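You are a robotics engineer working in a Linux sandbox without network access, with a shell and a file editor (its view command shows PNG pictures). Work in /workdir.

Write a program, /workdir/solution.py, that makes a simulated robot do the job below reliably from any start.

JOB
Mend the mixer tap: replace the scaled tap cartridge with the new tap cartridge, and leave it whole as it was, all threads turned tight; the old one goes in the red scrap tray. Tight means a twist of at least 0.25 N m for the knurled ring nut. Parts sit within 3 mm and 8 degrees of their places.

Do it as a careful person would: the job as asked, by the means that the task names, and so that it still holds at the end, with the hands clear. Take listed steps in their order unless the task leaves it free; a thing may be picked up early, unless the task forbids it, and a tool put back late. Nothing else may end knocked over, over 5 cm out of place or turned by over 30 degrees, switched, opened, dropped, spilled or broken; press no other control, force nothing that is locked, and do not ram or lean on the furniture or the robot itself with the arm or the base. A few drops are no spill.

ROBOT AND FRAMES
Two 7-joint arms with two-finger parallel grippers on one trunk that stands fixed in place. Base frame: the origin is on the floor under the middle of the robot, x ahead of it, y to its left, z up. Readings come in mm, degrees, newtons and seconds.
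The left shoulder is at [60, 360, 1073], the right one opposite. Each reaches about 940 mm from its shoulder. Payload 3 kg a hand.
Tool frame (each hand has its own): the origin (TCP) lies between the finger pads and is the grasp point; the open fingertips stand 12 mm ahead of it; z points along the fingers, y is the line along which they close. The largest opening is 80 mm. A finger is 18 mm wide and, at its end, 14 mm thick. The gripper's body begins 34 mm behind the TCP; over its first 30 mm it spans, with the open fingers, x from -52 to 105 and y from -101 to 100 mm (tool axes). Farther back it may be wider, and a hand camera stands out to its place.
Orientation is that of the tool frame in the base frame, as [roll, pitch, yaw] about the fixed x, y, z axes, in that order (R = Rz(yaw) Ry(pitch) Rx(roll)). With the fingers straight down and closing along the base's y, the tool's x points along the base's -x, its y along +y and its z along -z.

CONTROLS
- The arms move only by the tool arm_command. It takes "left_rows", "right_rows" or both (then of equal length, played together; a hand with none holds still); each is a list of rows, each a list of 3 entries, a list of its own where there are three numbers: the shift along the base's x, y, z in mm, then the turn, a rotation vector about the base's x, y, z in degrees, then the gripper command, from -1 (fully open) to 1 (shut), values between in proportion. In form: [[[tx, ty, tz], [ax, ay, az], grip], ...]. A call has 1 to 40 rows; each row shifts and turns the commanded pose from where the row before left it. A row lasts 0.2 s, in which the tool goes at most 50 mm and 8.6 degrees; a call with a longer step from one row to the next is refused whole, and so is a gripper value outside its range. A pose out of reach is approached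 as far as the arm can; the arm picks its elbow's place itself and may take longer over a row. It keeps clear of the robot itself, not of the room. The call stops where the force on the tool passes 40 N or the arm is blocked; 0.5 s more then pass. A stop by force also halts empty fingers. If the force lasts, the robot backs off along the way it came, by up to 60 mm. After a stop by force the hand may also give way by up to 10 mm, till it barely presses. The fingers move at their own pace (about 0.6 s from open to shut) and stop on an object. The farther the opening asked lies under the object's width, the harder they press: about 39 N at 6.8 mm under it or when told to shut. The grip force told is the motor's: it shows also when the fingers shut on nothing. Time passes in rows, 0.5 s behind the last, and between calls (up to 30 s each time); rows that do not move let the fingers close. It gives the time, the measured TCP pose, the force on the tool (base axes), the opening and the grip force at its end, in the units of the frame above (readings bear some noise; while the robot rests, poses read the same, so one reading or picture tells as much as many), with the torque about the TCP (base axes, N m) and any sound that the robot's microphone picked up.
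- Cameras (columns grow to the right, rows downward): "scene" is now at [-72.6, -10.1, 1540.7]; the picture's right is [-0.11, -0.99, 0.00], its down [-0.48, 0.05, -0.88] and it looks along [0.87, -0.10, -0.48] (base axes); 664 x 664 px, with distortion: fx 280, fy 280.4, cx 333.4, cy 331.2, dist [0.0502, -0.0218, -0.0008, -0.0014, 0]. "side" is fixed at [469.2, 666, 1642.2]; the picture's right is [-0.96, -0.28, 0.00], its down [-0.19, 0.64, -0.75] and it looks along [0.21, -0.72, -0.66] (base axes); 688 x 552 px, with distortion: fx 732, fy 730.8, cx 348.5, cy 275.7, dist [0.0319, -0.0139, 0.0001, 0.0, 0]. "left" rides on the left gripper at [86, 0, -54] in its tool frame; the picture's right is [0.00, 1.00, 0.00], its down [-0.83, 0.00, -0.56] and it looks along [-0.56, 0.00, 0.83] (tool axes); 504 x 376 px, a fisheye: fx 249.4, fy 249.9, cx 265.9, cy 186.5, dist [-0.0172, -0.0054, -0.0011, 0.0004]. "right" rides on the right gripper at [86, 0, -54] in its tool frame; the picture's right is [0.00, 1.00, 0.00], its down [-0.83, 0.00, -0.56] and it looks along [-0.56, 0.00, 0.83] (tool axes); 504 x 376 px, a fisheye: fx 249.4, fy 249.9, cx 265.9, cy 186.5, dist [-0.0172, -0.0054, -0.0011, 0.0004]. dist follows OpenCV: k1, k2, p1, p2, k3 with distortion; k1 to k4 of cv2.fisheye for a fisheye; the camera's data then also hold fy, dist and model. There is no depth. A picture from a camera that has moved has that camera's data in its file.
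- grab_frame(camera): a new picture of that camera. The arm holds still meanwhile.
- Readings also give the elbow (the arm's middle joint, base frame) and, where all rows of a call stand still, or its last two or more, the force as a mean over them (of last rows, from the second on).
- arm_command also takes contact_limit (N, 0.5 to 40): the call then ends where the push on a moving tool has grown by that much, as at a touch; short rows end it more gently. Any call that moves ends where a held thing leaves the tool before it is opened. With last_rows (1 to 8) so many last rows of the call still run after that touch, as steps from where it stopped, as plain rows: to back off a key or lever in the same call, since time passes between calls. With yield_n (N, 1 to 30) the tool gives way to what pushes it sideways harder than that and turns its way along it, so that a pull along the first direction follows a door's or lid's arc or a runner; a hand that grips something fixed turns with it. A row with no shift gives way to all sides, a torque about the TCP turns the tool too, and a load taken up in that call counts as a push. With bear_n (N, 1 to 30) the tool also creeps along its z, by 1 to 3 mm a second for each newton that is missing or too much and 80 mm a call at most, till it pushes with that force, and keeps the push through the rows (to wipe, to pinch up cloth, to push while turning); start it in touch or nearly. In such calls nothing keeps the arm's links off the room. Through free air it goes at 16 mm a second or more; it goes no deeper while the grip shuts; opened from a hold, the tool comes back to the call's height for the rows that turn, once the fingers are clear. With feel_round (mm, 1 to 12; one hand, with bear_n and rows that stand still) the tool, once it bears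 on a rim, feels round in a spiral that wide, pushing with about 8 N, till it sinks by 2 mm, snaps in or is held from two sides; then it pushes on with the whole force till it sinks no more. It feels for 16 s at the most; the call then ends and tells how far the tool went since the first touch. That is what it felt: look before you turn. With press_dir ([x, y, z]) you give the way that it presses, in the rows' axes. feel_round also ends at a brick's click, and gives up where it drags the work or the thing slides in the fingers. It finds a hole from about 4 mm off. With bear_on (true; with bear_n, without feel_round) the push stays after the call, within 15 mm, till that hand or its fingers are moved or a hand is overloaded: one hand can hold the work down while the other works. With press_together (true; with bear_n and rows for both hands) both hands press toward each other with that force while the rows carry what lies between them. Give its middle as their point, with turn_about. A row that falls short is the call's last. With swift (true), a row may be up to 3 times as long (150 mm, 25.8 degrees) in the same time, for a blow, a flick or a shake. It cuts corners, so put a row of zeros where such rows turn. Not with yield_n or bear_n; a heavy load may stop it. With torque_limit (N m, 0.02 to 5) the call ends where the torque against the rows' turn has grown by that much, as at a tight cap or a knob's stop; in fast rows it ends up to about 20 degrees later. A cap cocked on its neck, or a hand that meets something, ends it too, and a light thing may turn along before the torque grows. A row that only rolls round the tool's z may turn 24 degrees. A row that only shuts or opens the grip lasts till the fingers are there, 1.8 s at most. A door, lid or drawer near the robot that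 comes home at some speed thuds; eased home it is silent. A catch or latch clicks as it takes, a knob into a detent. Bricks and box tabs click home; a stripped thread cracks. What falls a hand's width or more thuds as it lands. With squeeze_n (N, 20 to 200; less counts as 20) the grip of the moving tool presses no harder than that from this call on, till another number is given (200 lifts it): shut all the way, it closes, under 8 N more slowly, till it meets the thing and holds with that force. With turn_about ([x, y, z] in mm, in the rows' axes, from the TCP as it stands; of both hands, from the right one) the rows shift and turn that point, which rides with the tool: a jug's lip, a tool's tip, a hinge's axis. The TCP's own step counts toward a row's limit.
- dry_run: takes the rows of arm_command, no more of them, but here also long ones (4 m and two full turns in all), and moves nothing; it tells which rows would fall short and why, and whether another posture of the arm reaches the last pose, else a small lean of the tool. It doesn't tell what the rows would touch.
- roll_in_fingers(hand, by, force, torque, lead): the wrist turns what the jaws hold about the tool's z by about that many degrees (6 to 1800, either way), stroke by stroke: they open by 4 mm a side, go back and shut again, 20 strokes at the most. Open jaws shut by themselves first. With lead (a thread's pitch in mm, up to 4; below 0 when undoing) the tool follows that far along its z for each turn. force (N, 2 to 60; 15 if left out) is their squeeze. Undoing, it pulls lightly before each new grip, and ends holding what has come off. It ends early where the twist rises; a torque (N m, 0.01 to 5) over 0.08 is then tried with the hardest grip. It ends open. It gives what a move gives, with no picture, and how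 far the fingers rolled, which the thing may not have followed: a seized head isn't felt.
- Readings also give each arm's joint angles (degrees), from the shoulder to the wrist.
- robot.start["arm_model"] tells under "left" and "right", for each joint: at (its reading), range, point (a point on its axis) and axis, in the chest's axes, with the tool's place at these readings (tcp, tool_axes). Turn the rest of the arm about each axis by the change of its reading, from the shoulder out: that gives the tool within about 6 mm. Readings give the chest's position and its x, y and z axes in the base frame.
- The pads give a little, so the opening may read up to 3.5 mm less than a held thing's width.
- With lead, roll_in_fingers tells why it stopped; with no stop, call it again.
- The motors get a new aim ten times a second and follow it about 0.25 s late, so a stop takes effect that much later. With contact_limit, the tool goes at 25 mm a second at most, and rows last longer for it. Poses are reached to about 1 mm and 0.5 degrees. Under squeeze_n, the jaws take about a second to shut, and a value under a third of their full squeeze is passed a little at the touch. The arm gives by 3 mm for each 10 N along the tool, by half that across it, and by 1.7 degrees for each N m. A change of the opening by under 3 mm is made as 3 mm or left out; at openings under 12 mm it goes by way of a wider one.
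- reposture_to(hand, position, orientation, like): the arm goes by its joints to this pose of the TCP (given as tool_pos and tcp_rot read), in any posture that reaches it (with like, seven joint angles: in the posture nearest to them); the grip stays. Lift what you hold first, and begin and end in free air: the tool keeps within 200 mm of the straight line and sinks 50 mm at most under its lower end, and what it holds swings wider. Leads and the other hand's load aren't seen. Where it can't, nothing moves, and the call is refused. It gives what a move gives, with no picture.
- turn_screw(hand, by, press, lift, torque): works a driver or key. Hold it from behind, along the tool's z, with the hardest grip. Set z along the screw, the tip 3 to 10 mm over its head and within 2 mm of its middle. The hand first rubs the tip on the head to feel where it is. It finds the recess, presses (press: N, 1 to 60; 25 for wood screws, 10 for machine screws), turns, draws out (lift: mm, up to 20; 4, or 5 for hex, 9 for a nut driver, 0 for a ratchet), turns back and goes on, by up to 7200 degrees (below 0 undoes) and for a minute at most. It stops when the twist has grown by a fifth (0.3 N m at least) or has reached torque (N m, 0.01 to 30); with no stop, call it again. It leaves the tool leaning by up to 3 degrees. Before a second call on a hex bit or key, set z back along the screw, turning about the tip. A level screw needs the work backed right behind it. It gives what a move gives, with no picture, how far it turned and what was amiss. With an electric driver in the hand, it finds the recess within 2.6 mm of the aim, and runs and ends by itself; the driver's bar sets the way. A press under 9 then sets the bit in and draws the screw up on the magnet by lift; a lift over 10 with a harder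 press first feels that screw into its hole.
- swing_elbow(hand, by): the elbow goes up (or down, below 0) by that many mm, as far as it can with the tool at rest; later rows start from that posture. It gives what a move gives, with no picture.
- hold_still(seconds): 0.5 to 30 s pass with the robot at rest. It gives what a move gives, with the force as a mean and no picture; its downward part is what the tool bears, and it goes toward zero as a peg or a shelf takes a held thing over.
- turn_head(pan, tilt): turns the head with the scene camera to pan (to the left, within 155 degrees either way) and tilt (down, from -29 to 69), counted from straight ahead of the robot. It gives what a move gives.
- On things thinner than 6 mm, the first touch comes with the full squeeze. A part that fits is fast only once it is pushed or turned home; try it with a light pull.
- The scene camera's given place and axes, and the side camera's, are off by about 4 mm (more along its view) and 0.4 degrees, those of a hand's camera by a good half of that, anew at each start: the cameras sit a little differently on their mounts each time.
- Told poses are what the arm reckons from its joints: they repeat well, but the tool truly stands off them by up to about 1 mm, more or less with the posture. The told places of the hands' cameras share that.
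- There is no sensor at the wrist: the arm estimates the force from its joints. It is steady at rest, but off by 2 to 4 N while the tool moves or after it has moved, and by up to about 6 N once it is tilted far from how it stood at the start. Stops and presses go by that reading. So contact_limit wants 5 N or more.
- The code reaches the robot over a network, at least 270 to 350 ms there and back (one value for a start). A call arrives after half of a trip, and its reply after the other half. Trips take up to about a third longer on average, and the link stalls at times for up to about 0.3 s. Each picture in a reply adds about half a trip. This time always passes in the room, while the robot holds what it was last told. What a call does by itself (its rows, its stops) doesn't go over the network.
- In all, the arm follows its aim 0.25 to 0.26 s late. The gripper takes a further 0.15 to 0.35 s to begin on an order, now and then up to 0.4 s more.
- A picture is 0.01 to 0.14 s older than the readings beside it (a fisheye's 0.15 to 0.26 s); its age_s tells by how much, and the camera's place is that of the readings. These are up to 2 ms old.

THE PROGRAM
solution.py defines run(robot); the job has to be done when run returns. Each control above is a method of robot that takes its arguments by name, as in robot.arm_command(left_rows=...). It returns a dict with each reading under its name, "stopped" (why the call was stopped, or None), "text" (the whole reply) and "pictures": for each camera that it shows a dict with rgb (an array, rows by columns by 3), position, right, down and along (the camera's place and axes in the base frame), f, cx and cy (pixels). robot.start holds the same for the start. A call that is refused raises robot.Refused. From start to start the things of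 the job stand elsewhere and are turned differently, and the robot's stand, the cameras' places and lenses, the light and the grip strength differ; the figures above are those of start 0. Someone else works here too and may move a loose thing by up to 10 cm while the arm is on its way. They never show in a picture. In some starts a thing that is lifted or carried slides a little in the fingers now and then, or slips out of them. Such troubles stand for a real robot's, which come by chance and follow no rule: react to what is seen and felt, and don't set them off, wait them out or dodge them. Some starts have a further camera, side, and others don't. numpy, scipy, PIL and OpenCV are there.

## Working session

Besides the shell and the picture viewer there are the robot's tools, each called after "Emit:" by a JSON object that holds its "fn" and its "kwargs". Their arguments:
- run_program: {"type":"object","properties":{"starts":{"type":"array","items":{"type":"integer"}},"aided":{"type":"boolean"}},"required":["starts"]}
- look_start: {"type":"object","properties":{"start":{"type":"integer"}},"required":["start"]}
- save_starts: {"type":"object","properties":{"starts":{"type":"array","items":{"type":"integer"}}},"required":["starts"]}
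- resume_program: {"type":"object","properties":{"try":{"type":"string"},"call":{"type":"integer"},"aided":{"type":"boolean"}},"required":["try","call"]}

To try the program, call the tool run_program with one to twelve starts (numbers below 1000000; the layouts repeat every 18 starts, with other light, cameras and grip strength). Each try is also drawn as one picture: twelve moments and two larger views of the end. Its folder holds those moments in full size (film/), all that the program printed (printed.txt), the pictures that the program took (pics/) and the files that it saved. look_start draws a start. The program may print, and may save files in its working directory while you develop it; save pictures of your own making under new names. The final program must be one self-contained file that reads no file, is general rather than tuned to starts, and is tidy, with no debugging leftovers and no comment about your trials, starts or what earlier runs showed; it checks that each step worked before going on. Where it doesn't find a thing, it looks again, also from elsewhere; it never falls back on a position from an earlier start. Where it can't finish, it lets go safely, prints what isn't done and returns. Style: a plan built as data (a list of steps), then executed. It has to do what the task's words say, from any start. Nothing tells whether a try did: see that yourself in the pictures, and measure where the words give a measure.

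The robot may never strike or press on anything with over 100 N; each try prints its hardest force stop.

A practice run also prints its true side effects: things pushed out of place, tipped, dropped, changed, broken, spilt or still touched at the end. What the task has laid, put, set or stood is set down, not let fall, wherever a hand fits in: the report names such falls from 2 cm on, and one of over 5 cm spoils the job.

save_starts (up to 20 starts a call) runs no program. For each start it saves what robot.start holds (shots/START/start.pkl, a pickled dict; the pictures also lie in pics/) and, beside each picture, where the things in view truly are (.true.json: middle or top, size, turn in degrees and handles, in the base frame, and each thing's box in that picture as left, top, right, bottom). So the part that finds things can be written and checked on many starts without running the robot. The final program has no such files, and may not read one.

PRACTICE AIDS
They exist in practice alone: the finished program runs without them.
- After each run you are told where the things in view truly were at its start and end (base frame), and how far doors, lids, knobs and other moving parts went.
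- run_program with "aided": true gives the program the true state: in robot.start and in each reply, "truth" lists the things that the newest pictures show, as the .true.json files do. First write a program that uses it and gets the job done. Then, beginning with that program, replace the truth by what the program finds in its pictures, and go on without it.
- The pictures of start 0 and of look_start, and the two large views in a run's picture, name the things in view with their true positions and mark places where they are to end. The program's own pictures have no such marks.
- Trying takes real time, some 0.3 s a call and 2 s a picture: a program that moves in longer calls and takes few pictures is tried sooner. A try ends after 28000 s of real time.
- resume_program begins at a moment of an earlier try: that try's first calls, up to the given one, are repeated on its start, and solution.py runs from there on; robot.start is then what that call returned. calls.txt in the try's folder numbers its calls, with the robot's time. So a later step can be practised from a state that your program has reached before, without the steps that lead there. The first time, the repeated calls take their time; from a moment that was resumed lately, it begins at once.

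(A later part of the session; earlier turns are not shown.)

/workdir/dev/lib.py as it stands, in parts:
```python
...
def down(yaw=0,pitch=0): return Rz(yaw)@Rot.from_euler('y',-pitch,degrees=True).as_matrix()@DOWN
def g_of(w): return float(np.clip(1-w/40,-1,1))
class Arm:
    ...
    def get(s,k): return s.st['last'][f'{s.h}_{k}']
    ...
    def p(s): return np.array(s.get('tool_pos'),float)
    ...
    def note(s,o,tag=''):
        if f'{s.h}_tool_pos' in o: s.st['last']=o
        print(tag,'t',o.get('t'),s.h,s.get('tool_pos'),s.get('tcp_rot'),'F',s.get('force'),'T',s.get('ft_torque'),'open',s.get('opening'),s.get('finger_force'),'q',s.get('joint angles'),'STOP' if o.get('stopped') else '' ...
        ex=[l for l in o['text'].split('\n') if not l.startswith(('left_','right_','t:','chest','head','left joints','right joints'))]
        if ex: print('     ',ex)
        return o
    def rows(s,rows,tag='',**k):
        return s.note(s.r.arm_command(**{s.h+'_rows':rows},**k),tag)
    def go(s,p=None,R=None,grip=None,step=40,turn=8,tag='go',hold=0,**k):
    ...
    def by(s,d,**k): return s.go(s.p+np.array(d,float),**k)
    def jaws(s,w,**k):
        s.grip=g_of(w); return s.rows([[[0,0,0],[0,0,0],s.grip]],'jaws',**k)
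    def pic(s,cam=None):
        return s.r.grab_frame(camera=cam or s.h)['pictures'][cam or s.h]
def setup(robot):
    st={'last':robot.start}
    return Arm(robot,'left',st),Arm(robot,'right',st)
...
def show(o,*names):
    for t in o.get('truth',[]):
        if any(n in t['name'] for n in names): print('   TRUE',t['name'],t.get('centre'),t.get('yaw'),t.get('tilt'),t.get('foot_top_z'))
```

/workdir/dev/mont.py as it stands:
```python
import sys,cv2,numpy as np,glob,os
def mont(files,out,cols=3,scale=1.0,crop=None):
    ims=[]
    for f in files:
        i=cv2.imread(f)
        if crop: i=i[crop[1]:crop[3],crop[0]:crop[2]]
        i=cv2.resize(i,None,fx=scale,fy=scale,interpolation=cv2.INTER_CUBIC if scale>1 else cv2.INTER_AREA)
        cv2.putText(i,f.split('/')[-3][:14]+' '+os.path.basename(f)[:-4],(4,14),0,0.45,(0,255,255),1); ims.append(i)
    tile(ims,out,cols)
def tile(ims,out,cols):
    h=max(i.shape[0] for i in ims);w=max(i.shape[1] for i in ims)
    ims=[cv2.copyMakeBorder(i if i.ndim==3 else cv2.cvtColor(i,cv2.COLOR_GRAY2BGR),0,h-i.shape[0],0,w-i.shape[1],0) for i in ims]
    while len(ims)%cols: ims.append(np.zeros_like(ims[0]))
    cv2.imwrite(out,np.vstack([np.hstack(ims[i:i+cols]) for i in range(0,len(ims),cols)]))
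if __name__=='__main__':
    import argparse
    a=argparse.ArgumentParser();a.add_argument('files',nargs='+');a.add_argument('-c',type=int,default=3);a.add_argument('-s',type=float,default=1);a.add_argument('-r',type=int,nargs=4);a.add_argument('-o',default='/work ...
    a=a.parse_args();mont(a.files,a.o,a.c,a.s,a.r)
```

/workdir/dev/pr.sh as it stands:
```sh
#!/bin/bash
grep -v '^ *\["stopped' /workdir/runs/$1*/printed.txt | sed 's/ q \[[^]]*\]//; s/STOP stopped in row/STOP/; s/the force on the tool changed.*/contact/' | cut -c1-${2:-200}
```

```bash
cd /workdir; sed -i "s/grep -v '^ \*\\\\\[\"stopped'/grep -v -e '^ *\\\\[\"stopped' -e \"^ *\\\\\\\\['stops so far\"/" dev/pr.sh; cat dev/pr.sh; dev/pr.sh 007 260| head -62; python3 dev/mont.py $(ls runs/007_start10/pics/*_left.png | tail -n +2 | head -12) -c 4 -s 1
```

```text
#!/bin/bash
grep -v -e '^ *\["stopped' -e "^ *\\['stops so far" /workdir/runs/$1*/printed.txt | sed 's/ q \[[^]]*\]//; s/STOP stopped in row/STOP/; s/the force on the tool changed.*/contact/' | cut -c1-${2:-200}
go t 1.9 right [449.6, -300.4, 1249.8] [-180.0, 0.0, -179.9] F [0.6, 0.8, 0.7] T [-0.11, 0.14, 0.02] open 80.1 0.0  
go t 4.3 left [648.7, 149.3, 1150.4] [179.9, 0.0, 179.9] F [0.0, 0.8, 0.1] T [-0.1, 0.08, -0.12] open 80.1 0.1  
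go t 8.1 left [647.5, 151.4, 1108.9] [180.0, 0.1, -89.6] F [0.3, 1.1, 0.3] T [-0.25, 0.1, -0.09] open 60.1 0.0  
go t 10.1 left [647.4, 149.2, 1076.4] [180.0, 0.1, -90.4] F [-1.9, 0.5, 1.1] T [-0.15, -0.01, -0.05] open 60.1 0.0  
jaws t 12.0 left [648.2, 149.6, 1076.4] [-179.9, 0.1, -90.4] F [2.5, 0.2, 0.9] T [-0.09, -0.08, 0.0] open 42.5 38.1  
go t 15.4 left [647.9, 149.7, 1096.5] [-179.9, 0.1, -90.4] F [-0.7, -0.1, -2.2] T [-0.04, 0.0, -0.25] open 42.5 38.1  
      ['heard: pop']
go t 16.4 left [647.6, 149.6, 1121.0] [-179.9, 0.1, -90.4] F [-0.1, 0.7, -1.7] T [-0.16, 0.22, -0.14] open 42.5 37.9  
   TRUE tap lever [647.0, 189.0, 1123.0] -90.0 0 [1102.0, 1143.0]
go t 19.7 left [680.0, 480.9, 1121.6] [-179.9, -0.4, -89.9] F [-0.2, -0.1, 0.3] T [-0.01, -0.16, -0.08] open 9.2 0.1 STOP 9 (left hand): the held thing left the tool; the commanded pose is now the measured one
      ['stopped in row 9 (left hand): the held thing left the tool; the commanded pose is now the measured one']
go t 21.5 left [679.7, 479.8, 936.9] [179.9, 0.1, -89.9] F [0.3, 0.5, 1.5] T [-0.13, 0.0, 0.0] open 0.0 27.3  
go t 24.0 left [680.0, 480.0, 922.3] [179.9, 0.1, -90.0] F [0.5, 0.6, 3.0] T [-0.17, 0.08, -0.06] open 0.0 27.0  
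jaws t 25.9 left [679.9, 479.8, 922.4] [179.9, 0.1, -89.9] F [0.0, 0.1, 1.5] T [-0.14, 0.1, -0.13] open 47.3 0.0 STOP 1 (left hand): the force on the tool passed its limit at 40 N (the readings are from after the stop); the commanded pose is now the measured o
go t 27.7 left [679.7, 479.6, 981.9] [179.9, 0.0, -89.9] F [-0.8, -0.3, 0.6] T [-0.1, -0.04, 0.04] open 60.5 0.1  
   TRUE new tap cartridge [522.0, 143.0, 945.0] 116.0 0 [910.0, 980.0]
   TRUE tap dome [648.0, 150.0, 1036.0] -90.0 0 [1019.0, 1053.0]
   TRUE tap lever [596.0, 373.0, 927.0] 22.0 90 [898.0, 955.0]
go t 29.8 left [680.4, 480.5, 1130.1] [179.9, 0.1, -89.9] F [0.3, 0.3, 0.1] T [-0.17, -0.02, -0.14] open 60.5 0.0  
go t 32.7 left [648.0, 150.9, 1109.9] [-180.0, 0.0, -165.1] F [0.0, 0.2, 0.7] T [-0.18, -0.02, -0.17] open 60.5 0.0  
go t 35.0 left [648.4, 149.5, 1044.0] [-179.9, 0.0, -165.0] F [0.4, -0.5, 1.5] T [-0.18, -0.01, -0.04] open 64.5 0.1  
jaws t 36.9 left [648.5, 149.5, 1044.2] [-179.9, 0.0, -165.0] F [0.4, -0.5, 1.6] T [-0.2, 0.0, -0.05] open 50.8 37.8  
go t 40.3 left [648.7, 149.3, 1064.2] [-179.9, 0.0, -165.0] F [0.1, 0.0, 0.0] T [-0.28, 0.2, -0.24] open 50.8 38.0  
      ['heard: pop', 'stops so far: 1, the hardest at 40 N']
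go t 41.5 left [648.5, 149.4, 1114.4] [-179.9, 0.0, -165.0] F [-1.0, 0.2, -0.2] T [-0.21, 0.0, -0.02] open 50.8 37.4  
   TRUE tap dome [648.0, 150.0, 1106.0] -90.0 0 [1089.0, 1123.0]
go t 44.3 left [689.4, 390.1, 1114.1] [-179.9, -0.1, -165.0] F [-1.3, 0.5, -0.3] T [0.0, -0.26, -0.13] open 50.6 36.9  
go t 46.2 left [690.5, 390.4, 944.2] [-180.0, 0.0, -165.0] F [-0.6, 0.6, 4.6] T [-0.07, 0.1, -0.08] open 50.2 35.6  
go t 47.7 left [690.4, 390.2, 944.2] [-179.9, 0.0, -165.0] F [-0.5, 0.4, 2.3] T [-0.12, 0.0, -0.07] open 50.2 35.2 STOP 3 (left hand): contact
jaws t 49.7 left [690.4, 390.3, 944.1] [-179.9, 0.0, -165.0] F [-0.4, 0.4, 1.8] T [-0.14, 0.04, -0.09] open 70.2 0.1  
go t 50.9 left [690.4, 389.9, 1004.3] [-179.9, 0.0, -165.0] F [0.4, -0.8, 0.6] T [0.01, 0.05, -0.24] open 70.2 0.0  
   TRUE new tap cartridge [522.0, 143.0, 945.0] 116.0 0 [910.0, 980.0]
   TRUE tap dome [690.0, 391.0, 927.0] -86.0 0 [910.0, 944.0]
   TRUE tap lever [596.0, 373.0, 927.0] 22.0 90 [898.0, 955.0]
   TRUE tap leaflet [940.0, 99.0, 1043.0] -97.0 0 [910.0, 1175.0]
go t 53.3 left [690.0, 390.3, 1129.2] [-179.9, 0.0, -165.0] F [-0.7, 0.1, 0.9] T [-0.02, 0.16, -0.14] open 70.2 0.0  
go t 55.6 left [647.7, 150.2, 1110.2] [179.7, 0.1, 180.0] F [-0.2, -0.1, 1.1] T [-0.11, -0.09, -0.26] open 70.2 0.1  
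go t 60.1 left [648.5, 149.7, 1045.5] [-179.7, -0.1, 59.9] F [0.6, 0.4, 1.6] T [-0.25, 0.04, 0.03] open 58.1 0.1  
jaws t 62.1 left [648.6, 149.8, 1045.4] [-179.7, -0.2, 60.0] F [2.5, -0.6, 1.5] T [-0.21, 0.04, 0.02] open 46.6 37.7  
undo t 64.8 left [647.9, 148.9, 1046.2] [-179.6, -0.1, -119.8] F [4.5, -4.4, 0.9] T [0.16, -0.01, -0.27] open 46.6 38.5  
jaws t 66.8 left [648.0, 149.0, 1046.2] [-179.6, -0.1, -119.5] F [0.4, 0.0, 0.7] T [0.09, -0.11, -0.31] open 57.6 0.0  
ret t 69.3 left [648.1, 150.4, 1046.2] [-179.8, -0.4, 59.6] F [0.1, 1.0, -0.1] T [-0.21, 0.13, 0.02] open 57.6 0.1  
jaws t 71.2 left [648.5, 149.9, 1046.2] [-179.9, -0.4, 60.0] F [2.9, 1.1, 0.2] T [-0.31, -0.31, -0.03] open 46.6 38.3  
undo t 73.9 left [648.1, 149.0, 1046.8] [-179.8, -0.3, -119.8] F [2.6, -4.3, 0.7] T [0.07, 0.37, -0.09] open 46.6 37.6  
jaws t 75.4 left [647.9, 149.9, 1047.0] [-179.8, -0.3, -120.2] F [-0.3, -0.1, 0.6] T [-0.09, 0.03, 0.0] open 57.6 0.0  
ret t 77.8 left [648.3, 150.2, 1047.4] [-179.8, -0.2, 59.5] F [-0.2, -0.3, 1.0] T [-0.03, 0.12, 0.05] open 57.6 0.1  
jaws t 79.8 left [648.4, 149.8, 1047.1] [-179.9, -0.2, 60.0] F [-2.8, 0.8, 2.7] T [-0.15, 0.09, 0.03] open 46.6 37.2  
undo t 82.5 left [648.0, 148.9, 1048.0] [-179.7, -0.1, -119.9] F [2.5, -3.0, 0.8] T [-0.18, 0.25, 0.03] open 46.6 38.3  
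jaws t 84.0 left [647.9, 150.2, 1048.0] [-179.7, -0.1, -119.8] F [0.5, -1.0, 0.8] T [-0.13, 0.27, 0.09] open 57.6 0.1  
ret t 86.5 left [647.9, 150.0, 1047.3] [-179.8, -0.3, 59.4] F [-0.6, -0.8, -0.3] T [0.02, -0.13, -0.27] open 57.6 0.0  
jaws t 88.2 left [648.6, 150.0, 1047.7] [-179.9, -0.1, 60.0] F [-1.1, -1.0, -0.5] T [-0.03, -0.18, -0.23] open 46.6 38.0  
undo t 90.8 left [648.0, 149.0, 1048.6] [-179.7, -0.1, -119.7] F [2.6, -2.3, -0.9] T [0.08, 0.08, 0.0] open 46.6 37.8  
jaws t 92.4 left [647.6, 150.1, 1048.5] [-179.7, -0.1, -120.1] F [0.8, -0.2, -0.6] T [0.09, 0.1, -0.06] open 57.6 0.0  
ret t 94.9 left [647.8, 150.2, 1048.6] [-179.7, -0.3, 59.6] F [0.1, 0.2, 1.0] T [0.02, 0.02, -0.11] open 57.6 0.0  
jaws t 96.8 left [648.7, 149.8, 1048.6] [-179.8, -0.4, 59.8] F [3.7, -0.2, 0.4] T [0.04, 0.04, -0.14] open 46.4 38.1  
undo t 99.4 left [647.9, 148.9, 1049.5] [-179.6, -0.2, -119.9] F [0.1, -2.9, 0.8] T [-0.19, -0.08, -0.21] open 46.4 37.8  
jaws t 100.6 left [647.6, 149.8, 1049.8] [-179.6, -0.2, -119.9] F [-1.6, 0.1, 1.1] T [-0.16, -0.19, -0.18] open 57.4 0.1  
ret t 103.1 left [648.1, 150.2, 1049.6] [-179.8, -0.4, 59.6] F [-0.9, 0.1, 0.3] T [0.0, -0.18, -0.23] open 57.4 0.1  
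jaws t 105.0 left [648.5, 149.9, 1049.4] [-179.9, -0.3, 60.1] F [2.5, -0.3, 0.5] T [-0.05, -0.17, -0.3] open 46.4 37.1  
undo t 107.7 left [648.0, 149.2, 1050.3] [-179.6, -0.3, -119.7] F [1.8, -2.3, 0.9] T [-0.18, -0.05, -0.21] open 46.4 38.2  
pull t 109.1 left [648.0, 149.2, 1050.3] [-179.7, -0.3, -119.7] F [2.6, -2.8, -4.3] T [-0.2, -0.12, -0.21] open 46.4 38.0  
   TRUE knurled ring nut [648.0, 150.0, 1039.0] -88.0 0 [1028.0, 1049.0]
```

View /workdir/m.png

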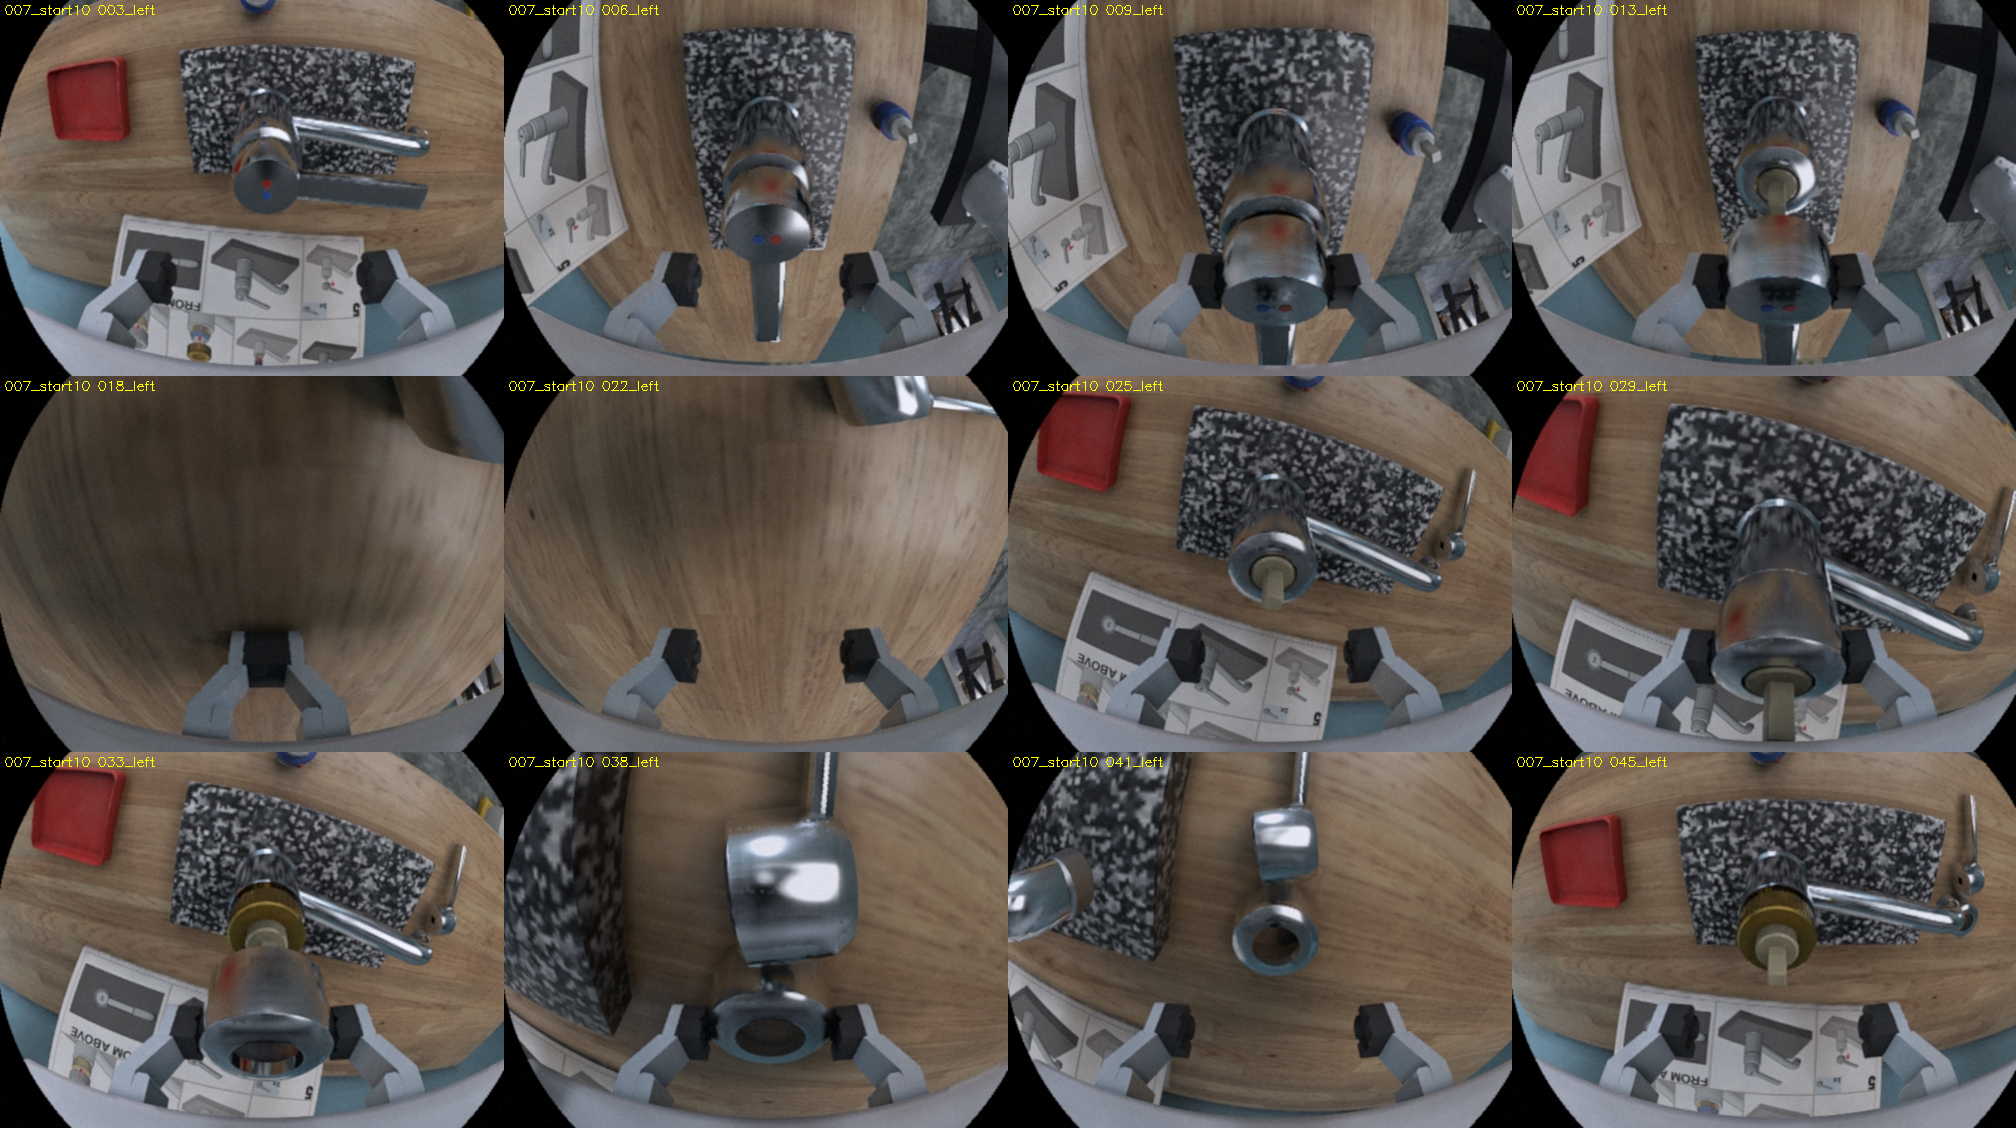

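```bash
cd /workdir; cat >> dev/lib.py <<'E'
Z=[0,0,0]
def look(A,*n):
    o=A.r.grab_frame(camera=A.h); show(o,*n); return o
def fine(A,p,R,tol=.35):
    for i in range(4):
        if np.abs(A.p-p).max()<tol: break
        A.go(p,R,tag='fine')
class Drop(Exception): pass
def chk(o):
    if o['stopped'] and 'left the tool' in o['stopped']: raise Drop()
def park(L,P,z,yaw,w=70):
    chk(L.go([*P,L.p[2]],down(yaw),step=25))
    chk(L.go([*P,z+15],down(yaw)))
    L.go([*P,z-8],down(yaw),contact_limit=6,step=2)
    L.pic()
    L.jaws(w); L.by([0,0,60]); look(L,'tap','nut')
    L.go([*P,1130],down(yaw))
E
cat > dev/e6.py <<'E'
def run(robot):
    L,R=setup(robot)
    T=np.array([648,150.])
    at=lambda z,c=T:[c[0],c[1],z]
    try:
        park(L,[680,480],933,0)
        L.go(at(1110),down(0)); L.pic()
        L.go(at(1056),down(0),grip=g_of(40),step=15)
        L.jaws(0);L.pic()
        L.by([0,0,30],step=2);L.go(at(1110));look(L,'scaled')
        park(L,[614,-97],964,0,45)
        L.go([522,143,1130],down(26)); L.go([522,143,1020],down(26)); L.pic()
        L.go([522,143,960.5],down(26),step=15); L.jaws(0); look(L,'new')
        L.go([522,143,1110],down(26))
        chk(L.go(at(1110),down(-90),step=25))
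        chk(L.go(at(1110),down(-180)))
        L.go(at(1090),down(-180)); look(L,'new'); L.pic('side')
    except Drop: print('drop')
E
cat dev/lib.py dev/e6.py > solution.py
```

```text
(no output)
```

Emit:
{"fn": "resume_program", "kwargs": {"try": "007_start10", "call": 71, "aided": true}}

```text
start 10: the program ran to its end; ended at 183 s after 36 calls; force stops 1, the hardest at 40 N; side effects: none; picture: runs/008_start10/film.png
truly, at the start (base frame, mm): new tap cartridge middle [522.0, 143.0, 945.0], turned 116.0 degrees; tap dome middle [648.0, 150.0, 1036.0], turned -90.0 degrees; tap lever middle [648.0, 189.0, 1077.0], turned -90.0 degrees; tray top [614.0, -97.0, 914.0], turned 173.0 degrees; red scrap tray middle [614.0, -97.0, 922.0], turned 173.0 degrees
truly, at the end (base frame, mm): new tap cartridge middle [512.0, 162.0, 945.0], turned 115.0 degrees; knurled ring nut middle [680.0, 481.0, 921.0], turned 32.0 degrees; tap dome middle [690.0, 391.0, 927.0], turned -86.0 degrees; tap lever middle [596.0, 373.0, 927.0], turned 22.0 degrees; scaled tap cartridge middle [614.0, -97.0, 949.0], turned -90.0 degrees; tray top [614.0, -97.0, 914.0], turned 173.0 degrees; red scrap tray middle [614.0, -97.0, 922.0], turned 173.0 degrees; tap leaflet middle [940.0, 99.0, 1043.0], turned -97.0 degrees
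truly, parts that move: top left new kitchen units drawer slides from 0 (shut) to 475 (open) mm: 0 at the start, 0 to 0 on the way, 0 at the end; second left new kitchen units drawer slides from 0 (shut) to 475 (open) mm: 0 at the start, 0 to 0 on the way, 0 at the end; top right new kitchen units drawer slides from 0 (shut) to 475 (open) mm: 0 at the start, 0 to 0 on the way, 0 at the end
p dome [690.0, 391.0, 927.0] -86.0 0 [910.0, 944.0]
   TRUE tap lever [596.0, 373.0, 927.0] 22.0 90 [898.0, 955.0]
   TRUE scaled tap cartridge [614.0, -97.0, 949.0] -90.0 0 [914.0, 984.0]
   TRUE tap leaflet [940.0, 99.0, 1043.0] -97.0 0 [910.0, 1175.0]
go t 164.0 left [614.0, -97.5, 1130.2] [-180.0, 0.0, -180.0] F [-1.0, -0.5, 0.2] T [-0.03, 0.1, -0.17] open 45.3 0.1 q [31.8, 33.1, 11.9, 63.1, -6.5, 84.4, 42.5]  
      ['stops so far: 1, the hardest at 40 N']
go t 166.2 left [521.8, 143.0, 1128.8] [-180.0, 0.0, -154.0] F [-0.2, 0.6, 1.0] T [-0.04, 0.04, 0.15] open 45.3 0.1 q [19.9, -8.6, 5.0, 119.8, 0.8, 68.8, 50.6]  
      ['stops so far: 1, the hardest at 40 N']
go t 167.8 left [522.3, 143.0, 1021.2] [-180.0, 0.0, -154.0] F [-0.5, 0.9, 1.6] T [-0.09, 0.01, -0.08] open 45.3 0.1 q [19.6, -2.9, 5.5, 129.8, 0.4, 53.0, 50.9]  
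      ['stops so far: 1, the hardest at 40 N']
go t 170.2 left [521.6, 143.1, 960.7] [-180.0, 0.0, -154.0] F [-0.4, 1.0, 1.9] T [-0.26, 0.06, -0.23] open 45.3 0.0 q [19.5, 2.3, 5.7, 133.5, -0.3, 44.1, 51.4]  
      ['stops so far: 1, the hardest at 40 N']
jaws t 171.8 left [521.6, 143.1, 960.6] [-180.0, 0.0, -154.0] F [-0.4, 1.1, 1.6] T [-0.25, 0.06, -0.23] open 22.4 38.2 q [19.5, 2.3, 5.7, 133.5, -0.3, 44.1, 51.4]  
      ['stops so far: 1, the hardest at 40 N']
   TRUE new tap cartridge [522.0, 143.0, 945.0] 116.0 0 [910.0, 980.0]
go t 173.9 left [521.9, 143.5, 1093.9] [-180.0, 0.0, -154.0] F [-0.3, 0.4, 0.9] T [-0.24, 0.05, -0.08] open 0.0 29.2 q [19.1, -7.4, 5.8, 123.7, 0.9, 63.7, 50.5] STOP stopped in row 4 (left hand): the held thing left the tool; the commanded pose is now the measured one
      ['stops so far: 1, the hardest at 40 N', 'stopped in row 4 (left hand): the held thing left the tool; the commanded pose is now the measured one']
go t 177.7 left [648.2, 149.5, 1109.8] [-179.8, -0.2, 89.9] F [0.0, -0.1, 0.6] T [-0.22, -0.04, -0.14] open 0.0 29.6 q [14.8, 12.3, 5.4, 96.8, -1.3, 71.2, -69.6]  
      ['stops so far: 1, the hardest at 40 N']
go t 181.0 left [647.7, 149.4, 1110.3] [-180.0, 0.0, 0.1] F [-0.6, -0.2, 0.7] T [-0.09, -0.1, -0.04] open 0.0 29.8 q [7.9, 12.3, 13.0, 97.1, -2.9, 71.0, -158.3]  
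      ['stops so far: 1, the hardest at 40 N']
go t 182.0 left [647.7, 150.1, 1090.8] [180.0, 0.0, 0.3] F [-1.0, 0.5, 0.7] T [-0.07, -0.03, -0.27] open 0.0 29.1 q [7.9, 12.8, 13.0, 99.3, -3.1, 68.2, -158.0]  
      ['stops so far: 1, the hardest at 40 N']
   TRUE new tap cartridge [512.0, 162.0, 945.0] 115.0 0 [910.0, 980.0]
```

```bash
cd /workdir; sed -i "s/'left joints','right joints'))/'left joints','right joints','stops so far','stopped in'))/; s/,'q',s.get('joint angles')//; s/o.get('stopped') or '')/(o.get('stopped') or '')[:110])/" dev/lib.py; cat > dev/e7.py <<'E'
def run(robot):
    L,R=setup(robot)
    T=np.array([648,150.])
    at=lambda z,c=T:[c[0],c[1],z]
    try:
        L.go(at(1110),down(-90),grip=g_of(45))
        L.go([512,162,1110],down(25)); L.go([512,162,1020],down(25)); L.pic()
        L.go([512,162,960.5],down(25),step=15); L.jaws(0); look(L,'new')
        chk(L.go([512,162,1110],down(25),step=20))
        chk(L.go(at(1110),down(-90),step=25))
        chk(L.go(at(1110),down(-180)))
        L.go(at(1090),down(-180)); fine(L,at(1090),down(-180)); look(L,'new'); L.pic('side')
    except Drop: print('drop')
E
cat dev/lib.py dev/e7.py > solution.py
```

```text
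(no output)
```

Emit:
{"fn": "resume_program", "kwargs": {"try": "008_start10", "call": 107, "aided": true}}

```text
start 10: the program ran to its end; ended at 213 s after 17 calls; force stops 0; side effects: none; picture: runs/009_start10/film.png
truly, at the start (base frame, mm): new tap cartridge middle [522.0, 143.0, 945.0], turned 116.0 degrees; tap dome middle [648.0, 150.0, 1036.0], turned -90.0 degrees; tap lever middle [648.0, 189.0, 1077.0], turned -90.0 degrees; tray top [614.0, -97.0, 914.0], turned 173.0 degrees; red scrap tray middle [614.0, -97.0, 922.0], turned 173.0 degrees
truly, at the end (base frame, mm): new tap cartridge middle [662.0, 160.0, 1056.0], turned -78.0 degrees; knurled ring nut middle [680.0, 481.0, 921.0], turned 32.0 degrees; tap dome middle [690.0, 391.0, 927.0], turned -86.0 degrees; tap lever middle [596.0, 373.0, 927.0], turned 22.0 degrees; scaled tap cartridge middle [614.0, -97.0, 949.0], turned -87.0 degrees; tray top [615.0, -98.0, 914.0], turned 173.0 degrees; red scrap tray middle [615.0, -98.0, 922.0], turned 173.0 degrees; tap leaflet middle [940.0, 99.0, 1043.0], turned -97.0 degrees
truly, parts that move: top left new kitchen units drawer slides from 0 (shut) to 475 (open) mm: 0 at the start, 0 to 0 on the way, 0 at the end; second left new kitchen units drawer slides from 0 (shut) to 475 (open) mm: 0 at the start, 0 to 0 on the way, 0 at the end; top right new kitchen units drawer slides from 0 (shut) to 475 (open) mm: 0 at the start, 0 to 0 on the way, 0 at the end
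go t 187.2 left [649.1, 150.1, 1110.1] [179.9, 0.3, 90.1] F [0.3, 0.0, 0.3] T [-0.16, 0.07, 0.0] open 45.3 0.0  
go t 191.0 left [511.9, 162.5, 1109.8] [179.9, 0.0, -155.3] F [1.0, -0.3, 0.7] T [-0.13, 0.14, -0.34] open 45.3 0.1  
go t 192.5 left [512.1, 161.0, 1019.7] [179.8, -0.1, -155.1] F [0.7, 0.8, 0.6] T [-0.19, 0.11, -0.01] open 45.3 0.0  
go t 194.6 left [512.3, 162.3, 960.7] [179.8, -0.1, -155.0] F [-0.1, 0.5, 1.7] T [-0.01, -0.02, -0.17] open 45.3 0.0  
jaws t 196.8 left [512.5, 161.8, 960.8] [-179.9, -0.2, -155.1] F [0.3, 0.6, 0.7] T [-0.05, 0.03, -0.14] open 0.0 29.6  
   TRUE new tap cartridge [662.0, 160.0, 1056.0] -78.0 53 [1015.0, 1097.0]
go t 199.8 left [511.1, 162.6, 1110.7] [-179.9, -0.2, -155.1] F [-0.3, 0.9, 0.1] T [-0.1, 0.18, -0.15] open 0.0 29.5  
go t 203.6 left [648.2, 149.9, 1110.2] [179.9, 0.2, 90.2] F [-1.0, 1.0, 0.6] T [-0.27, -0.03, -0.15] open 0.0 29.7  
go t 206.9 left [648.0, 149.9, 1110.5] [179.9, 0.0, -0.1] F [-0.9, 0.4, 0.6] T [-0.23, 0.11, -0.11] open 0.0 29.5  
go t 207.9 left [648.1, 150.9, 1090.7] [179.9, -0.1, 0.1] F [-0.6, 0.0, 0.8] T [-0.26, -0.08, -0.18] open 0.0 29.3  
fine t 208.9 left [648.1, 149.7, 1089.1] [179.9, 0.0, 0.1] F [-0.2, 0.3, 0.7] T [-0.24, 0.01, -0.14] open 0.0 29.2  
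fine t 209.9 left [648.1, 149.6, 1090.2] [-179.6, 0.1, 0.2] F [0.1, 0.2, 1.0] T [-0.18, 0.12, -0.12] open 0.0 29.8  
fine t 211.0 left [648.2, 149.5, 1090.3] [179.9, -0.1, -0.4] F [0.4, 0.5, 1.2] T [-0.35, 0.16, -0.25] open 0.0 29.0  
fine t 212.0 left [647.1, 150.6, 1089.5] [179.9, -0.1, 0.2] F [0.6, 0.0, 1.5] T [-0.34, 0.12, -0.23] open 0.0 29.6  
   TRUE new tap cartridge [662.0, 160.0, 1056.0] -78.0 53 [1015.0, 1097.0]
```

```bash
cd /workdir; ls runs/009_start10/pics/ | tr '\n' ' '; python3 dev/mont.py $(ls runs/008_start10/pics/*.png | tail -n 4) $(ls runs/009_start10/pics/*.png | tail -n 4) -c 4 -s .8
```

```text
134_side.json 134_side.png 139_left.json 139_left.png 142_left.json 142_left.png 152_left.json 152_left.png 153_side.json 153_side.png 
```

View /workdir/m.png

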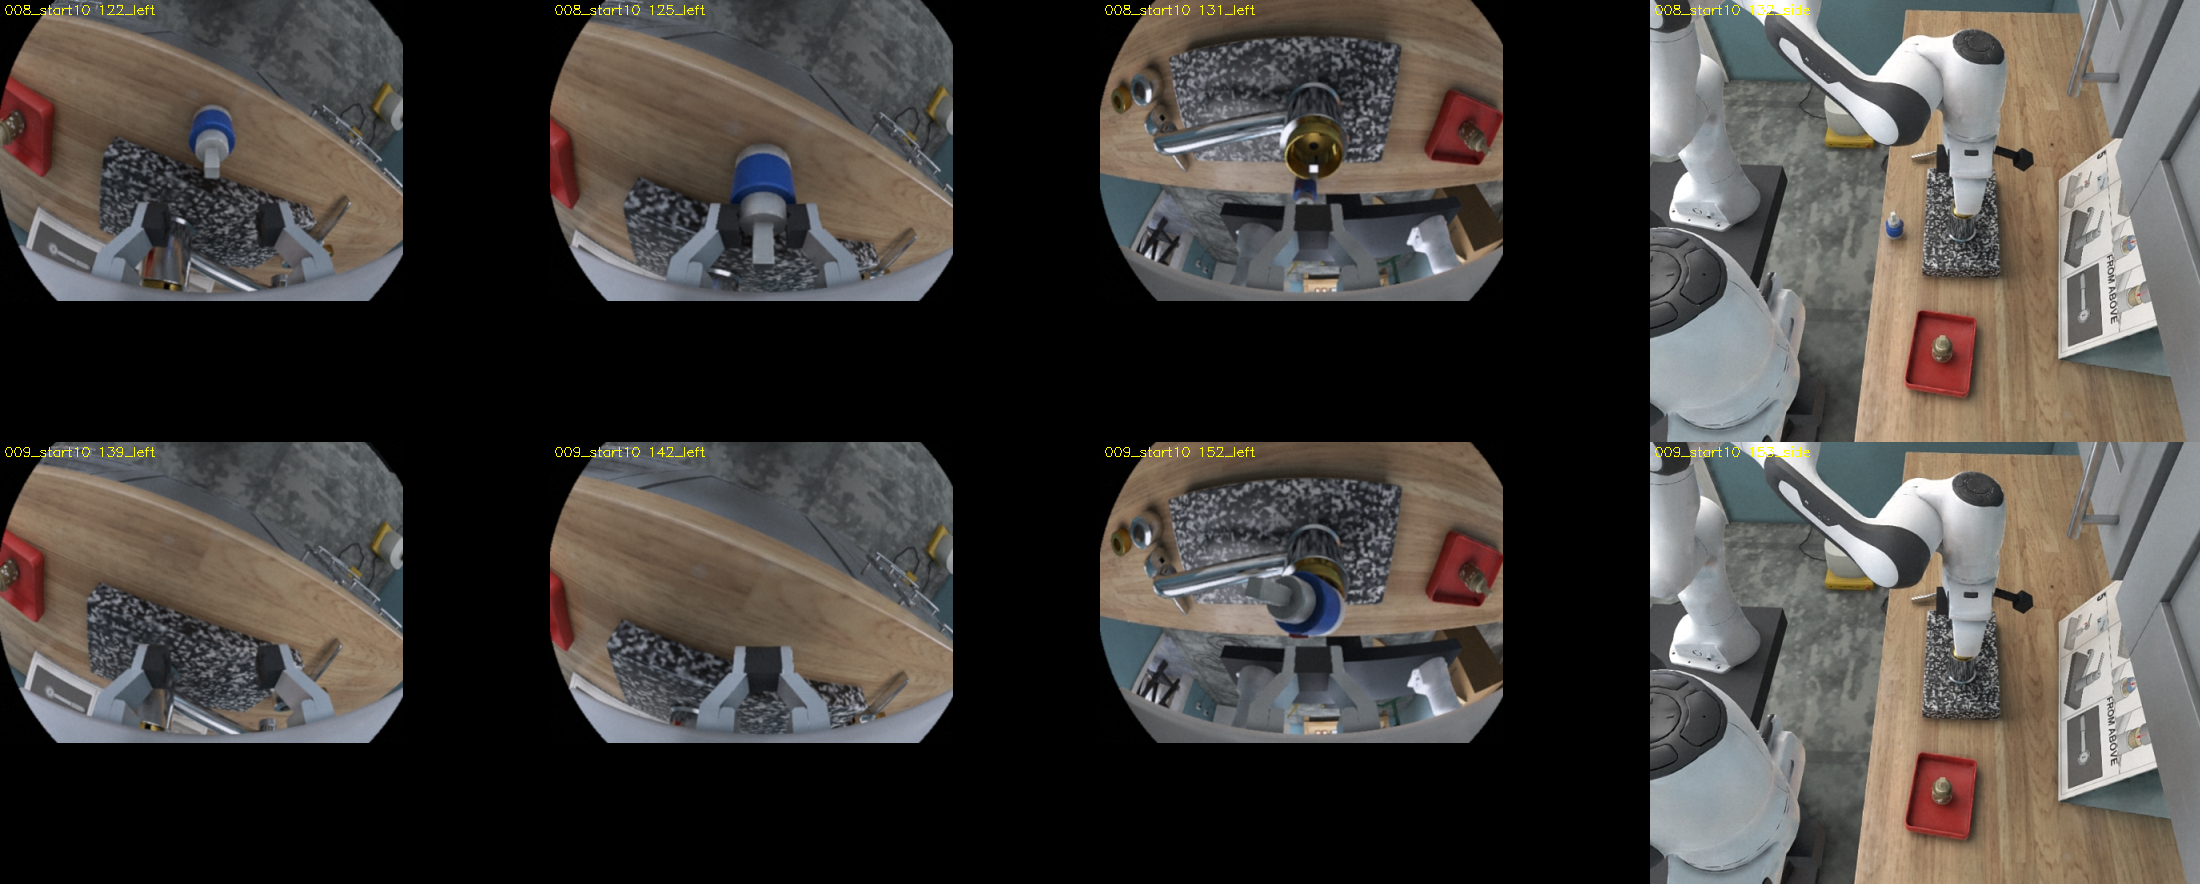

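View /workdir/runs/009_start10/film.png

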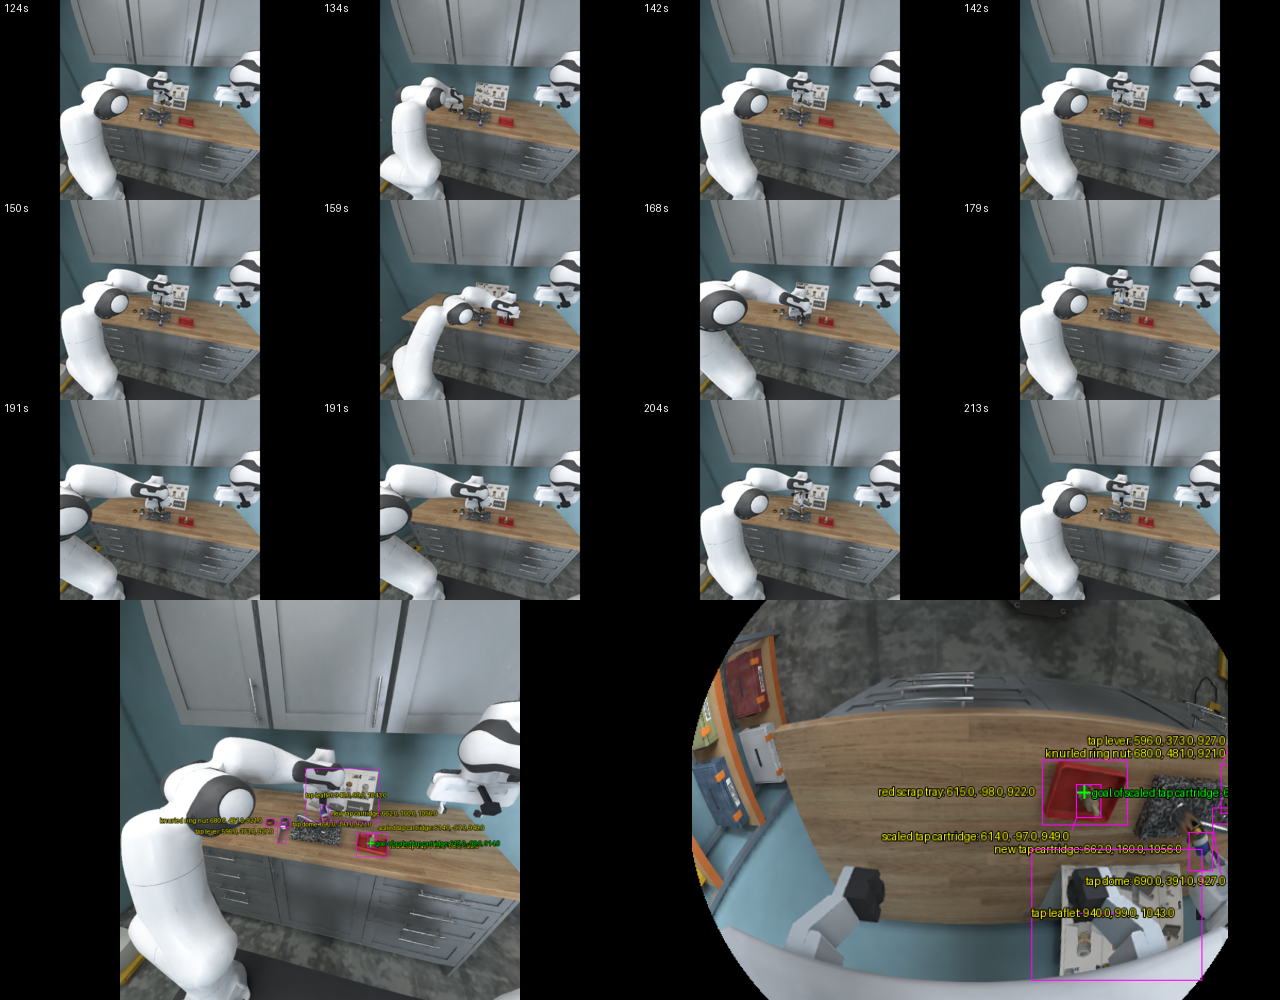

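```bash
cd /workdir; cat > dev/e8.py <<'E'
def run(robot):
    L,R=setup(robot)
    T=np.array([648,150.])
    at=lambda z,c=T:[c[0],c[1],z]
    print(L.get('opening')); look(L,'new')
    if L.get('opening')<10: return
    for dx,dy,da in [(3,0,0),(0,2,0),(1.2,0,0),(0,0,12),(0,0,6),(0,0,3),(0,0,0)]:
        print('=====',dx,dy,da)
        c=T+[dx,dy]
        L.go(at(1092,c),down(-180+da))
        L.go(at(1062,c),down(-180+da),step=2,contact_limit=8)
        look(L,'new')
        if L.get('opening')<10: return
        if (dx,dy,da)!=(0,0,0): L.go(at(1092,L.p),step=5)
    L.rows([[Z,Z,1]]*10,'bear',bear_n=25)
    look(L,'new')
E
cat dev/lib.py dev/e8.py > solution.py
```

```text
(no output)
```

Emit:
{"fn": "resume_program", "kwargs": {"try": "008_start10", "call": 107, "aided": true}}

```text
start 10: the program ran to its end; ended at 233 s after 30 calls; force stops 0; side effects: mt cartridge is still touched; picture: runs/010_start10/film.png
truly, at the start (base frame, mm): new tap cartridge middle [522.0, 143.0, 945.0], turned 116.0 degrees; tap dome middle [648.0, 150.0, 1036.0], turned -90.0 degrees; tap lever middle [648.0, 189.0, 1077.0], turned -90.0 degrees; tray top [614.0, -97.0, 914.0], turned 173.0 degrees; red scrap tray middle [614.0, -97.0, 922.0], turned 173.0 degrees
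truly, at the end (base frame, mm): new tap cartridge middle [647.0, 149.0, 1041.0], turned -90.0 degrees; knurled ring nut middle [680.0, 481.0, 921.0], turned 32.0 degrees; tap dome middle [690.0, 391.0, 927.0], turned -86.0 degrees; tap lever middle [596.0, 373.0, 927.0], turned 22.0 degrees; scaled tap cartridge middle [614.0, -97.0, 949.0], turned -87.0 degrees; tray top [615.0, -98.0, 914.0], turned 173.0 degrees; red scrap tray middle [615.0, -98.0, 922.0], turned 173.0 degrees; tap leaflet middle [940.0, 99.0, 1043.0], turned -97.0 degrees
-0.08] open 22.4 38.4 STOP stopped in row 8 (left hand): the force on the tool changed by as much as was asked; the commanded pose now li
   TRUE new tap cartridge [648.0, 150.0, 1067.0] -90.0 0 [1031.0, 1102.0]
go t 202.3 left [649.2, 149.9, 1091.6] [179.8, 0.0, -0.1] F [0.7, 0.9, -0.4] T [-0.16, 0.11, -0.07] open 22.4 38.2  
===== 0 0 12
go t 203.6 left [648.1, 150.0, 1092.5] [-179.8, 0.1, 11.8] F [-0.1, 1.0, 0.1] T [-0.19, 0.01, -0.14] open 22.4 38.3  
go t 206.3 left [647.9, 149.3, 1080.4] [-179.8, 0.1, 11.8] F [1.2, -0.7, -1.6] T [-0.13, 0.08, 0.01] open 22.4 38.0 STOP stopped in row 9 (left hand): the force on the tool changed by as much as was asked; the commanded pose now li
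   TRUE new tap cartridge [648.0, 150.0, 1064.0] -78.0 1 [1029.0, 1099.0]
go t 208.3 left [648.3, 149.9, 1093.3] [-179.8, 0.1, 11.8] F [0.3, -0.7, -0.4] T [-0.05, 0.0, -0.19] open 22.4 38.5  
===== 0 0 6
go t 209.4 left [647.9, 150.0, 1092.3] [179.9, 0.1, 6.4] F [0.6, -0.3, -0.2] T [0.06, 0.03, 0.04] open 22.4 37.9  
go t 213.7 left [647.8, 149.5, 1067.1] [179.9, 0.0, 5.9] F [1.1, -0.1, 1.7] T [-0.21, 0.13, -0.2] open 22.4 38.0 STOP stopped in row 16 (left hand): the force on the tool changed by as much as was asked; the commanded pose now l
   TRUE new tap cartridge [648.0, 150.0, 1051.0] -84.0 1 [1016.0, 1086.0]
go t 216.1 left [647.7, 149.8, 1091.8] [-180.0, -0.3, 5.9] F [0.0, 0.3, -0.9] T [-0.13, -0.05, -0.27] open 22.4 37.7  
===== 0 0 3
go t 217.2 left [647.8, 149.9, 1091.9] [179.9, 0.2, 3.0] F [0.3, -0.5, -0.3] T [-0.02, -0.02, -0.3] open 22.4 37.9  
go t 221.0 left [647.5, 149.6, 1064.8] [179.8, 0.0, 3.0] F [-0.1, -1.2, 5.2] T [-0.09, 0.01, -0.27] open 22.4 38.2  
   TRUE new tap cartridge [648.0, 150.0, 1049.0] -87.0 1 [1013.0, 1084.0]
go t 223.5 left [647.8, 150.3, 1089.0] [-179.8, 0.0, 3.0] F [0.3, 0.5, -1.9] T [-0.21, 0.16, -0.09] open 22.4 37.9  
===== 0 0 0
go t 224.6 left [647.6, 150.3, 1092.2] [-179.8, 0.0, 0.2] F [0.8, 0.2, -2.8] T [-0.21, 0.19, -0.13] open 22.4 38.1  
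go t 228.7 left [647.8, 149.6, 1066.2] [179.9, -0.1, -0.2] F [0.4, 1.0, -1.7] T [-0.49, -0.03, -0.04] open 22.4 37.5 STOP stopped in row 16 (left hand): the force on the tool changed by as much as was asked; the commanded pose now l
   TRUE new tap cartridge [648.0, 150.0, 1050.0] -90.0 1 [1015.0, 1085.0]
bear t 232.0 left [647.4, 149.0, 1057.1] [179.9, -0.7, -0.2] F [-9.6, 1.9, 25.3] T [-0.18, 0.17, 0.02] open 22.4 37.6  
   TRUE new tap cartridge [647.0, 149.0, 1041.0] -90.0 0 [1006.0, 1076.0]
```

```bash
cd /workdir; dev/pr.sh 010 | head -16; cat > dev/e9.py <<'E'
def run(robot):
    L,R=setup(robot)
    T=np.array([648,150.])
    at=lambda z,c=T:[c[0],c[1],z]
    try:
        L.jaws(60); L.go(at(1130),down(-180)); L.go(at(1130),down(-90));look(L,'new')
        P=[680,481]
        L.go([*P,1130],down(0)); L.go([*P,990],down(0)); L.pic(); L.go([*P,926],down(0),step=15); L.jaws(0); L.pic()
        chk(L.go([*P,1110],down(0),step=25)); chk(L.go(at(1110),down(0),step=25)); chk(L.go(at(1110),down(90))); look(L,'nut')
    except Drop: print('drop')
E
cat dev/lib.py dev/e9.py > solution.py
```

```text
22.4
   TRUE new tap cartridge [648.0, 150.0, 1091.0] -90.0 0 [1055.0, 1126.0]
===== 3 0 0
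go t 185.5 left [651.9, 149.4, 1092.1] [-180.0, 0.0, 0.0] F [-0.3, -0.2, 0.2] T [-0.11, -0.01, -0.17] open 22.4 38.0  
go t 187.8 left [651.5, 150.1, 1085.1] [-180.0, 0.1, 0.0] F [-0.4, -0.4, 1.8] T [-0.16, -0.02, -0.18] open 22.4 37.9 STOP 7 (left hand): contact
   TRUE new tap cartridge [651.0, 150.0, 1069.0] -90.0 0 [1034.0, 1104.0]
go t 189.7 left [651.3, 149.7, 1092.1] [-180.0, 0.1, 0.0] F [-0.7, -0.9, -0.2] T [-0.14, -0.06, -0.22] open 22.4 37.9  
===== 0 2 0
go t 190.7 left [648.3, 151.8, 1092.3] [179.9, 0.1, 0.0] F [-0.3, -0.8, 0.8] T [-0.04, -0.06, -0.25] open 22.4 37.8  
go t 194.7 left [646.9, 150.2, 1065.0] [179.6, -0.3, -0.2] F [-2.1, -2.2, 6.1] T [-0.27, 0.09, -0.25] open 22.4 37.7  
   TRUE new tap cartridge [647.0, 150.0, 1049.0] -90.0 0 [1014.0, 1084.0]
go t 197.2 left [648.1, 152.2, 1088.4] [179.8, -0.2, -0.1] F [0.3, 0.9, -0.3] T [-0.15, 0.14, -0.15] open 22.4 37.9  
===== 1.2 0 0
go t 198.3 left [648.7, 149.7, 1092.0] [-179.6, -0.1, 0.0] F [0.6, 0.6, -0.1] T [-0.17, 0.23, -0.13] open 22.4 38.0  
go t 200.7 left [648.1, 149.6, 1082.3] [-179.7, 0.0, -0.1] F [-2.0, 0.9, 2.1] T [-0.09, 0.42, -0.08] open 22.4 38.4 STOP 8 (left hand): contact
   TRUE new tap cartridge [648.0, 150.0, 1067.0] -90.0 0 [1031.0, 1102.0]
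```

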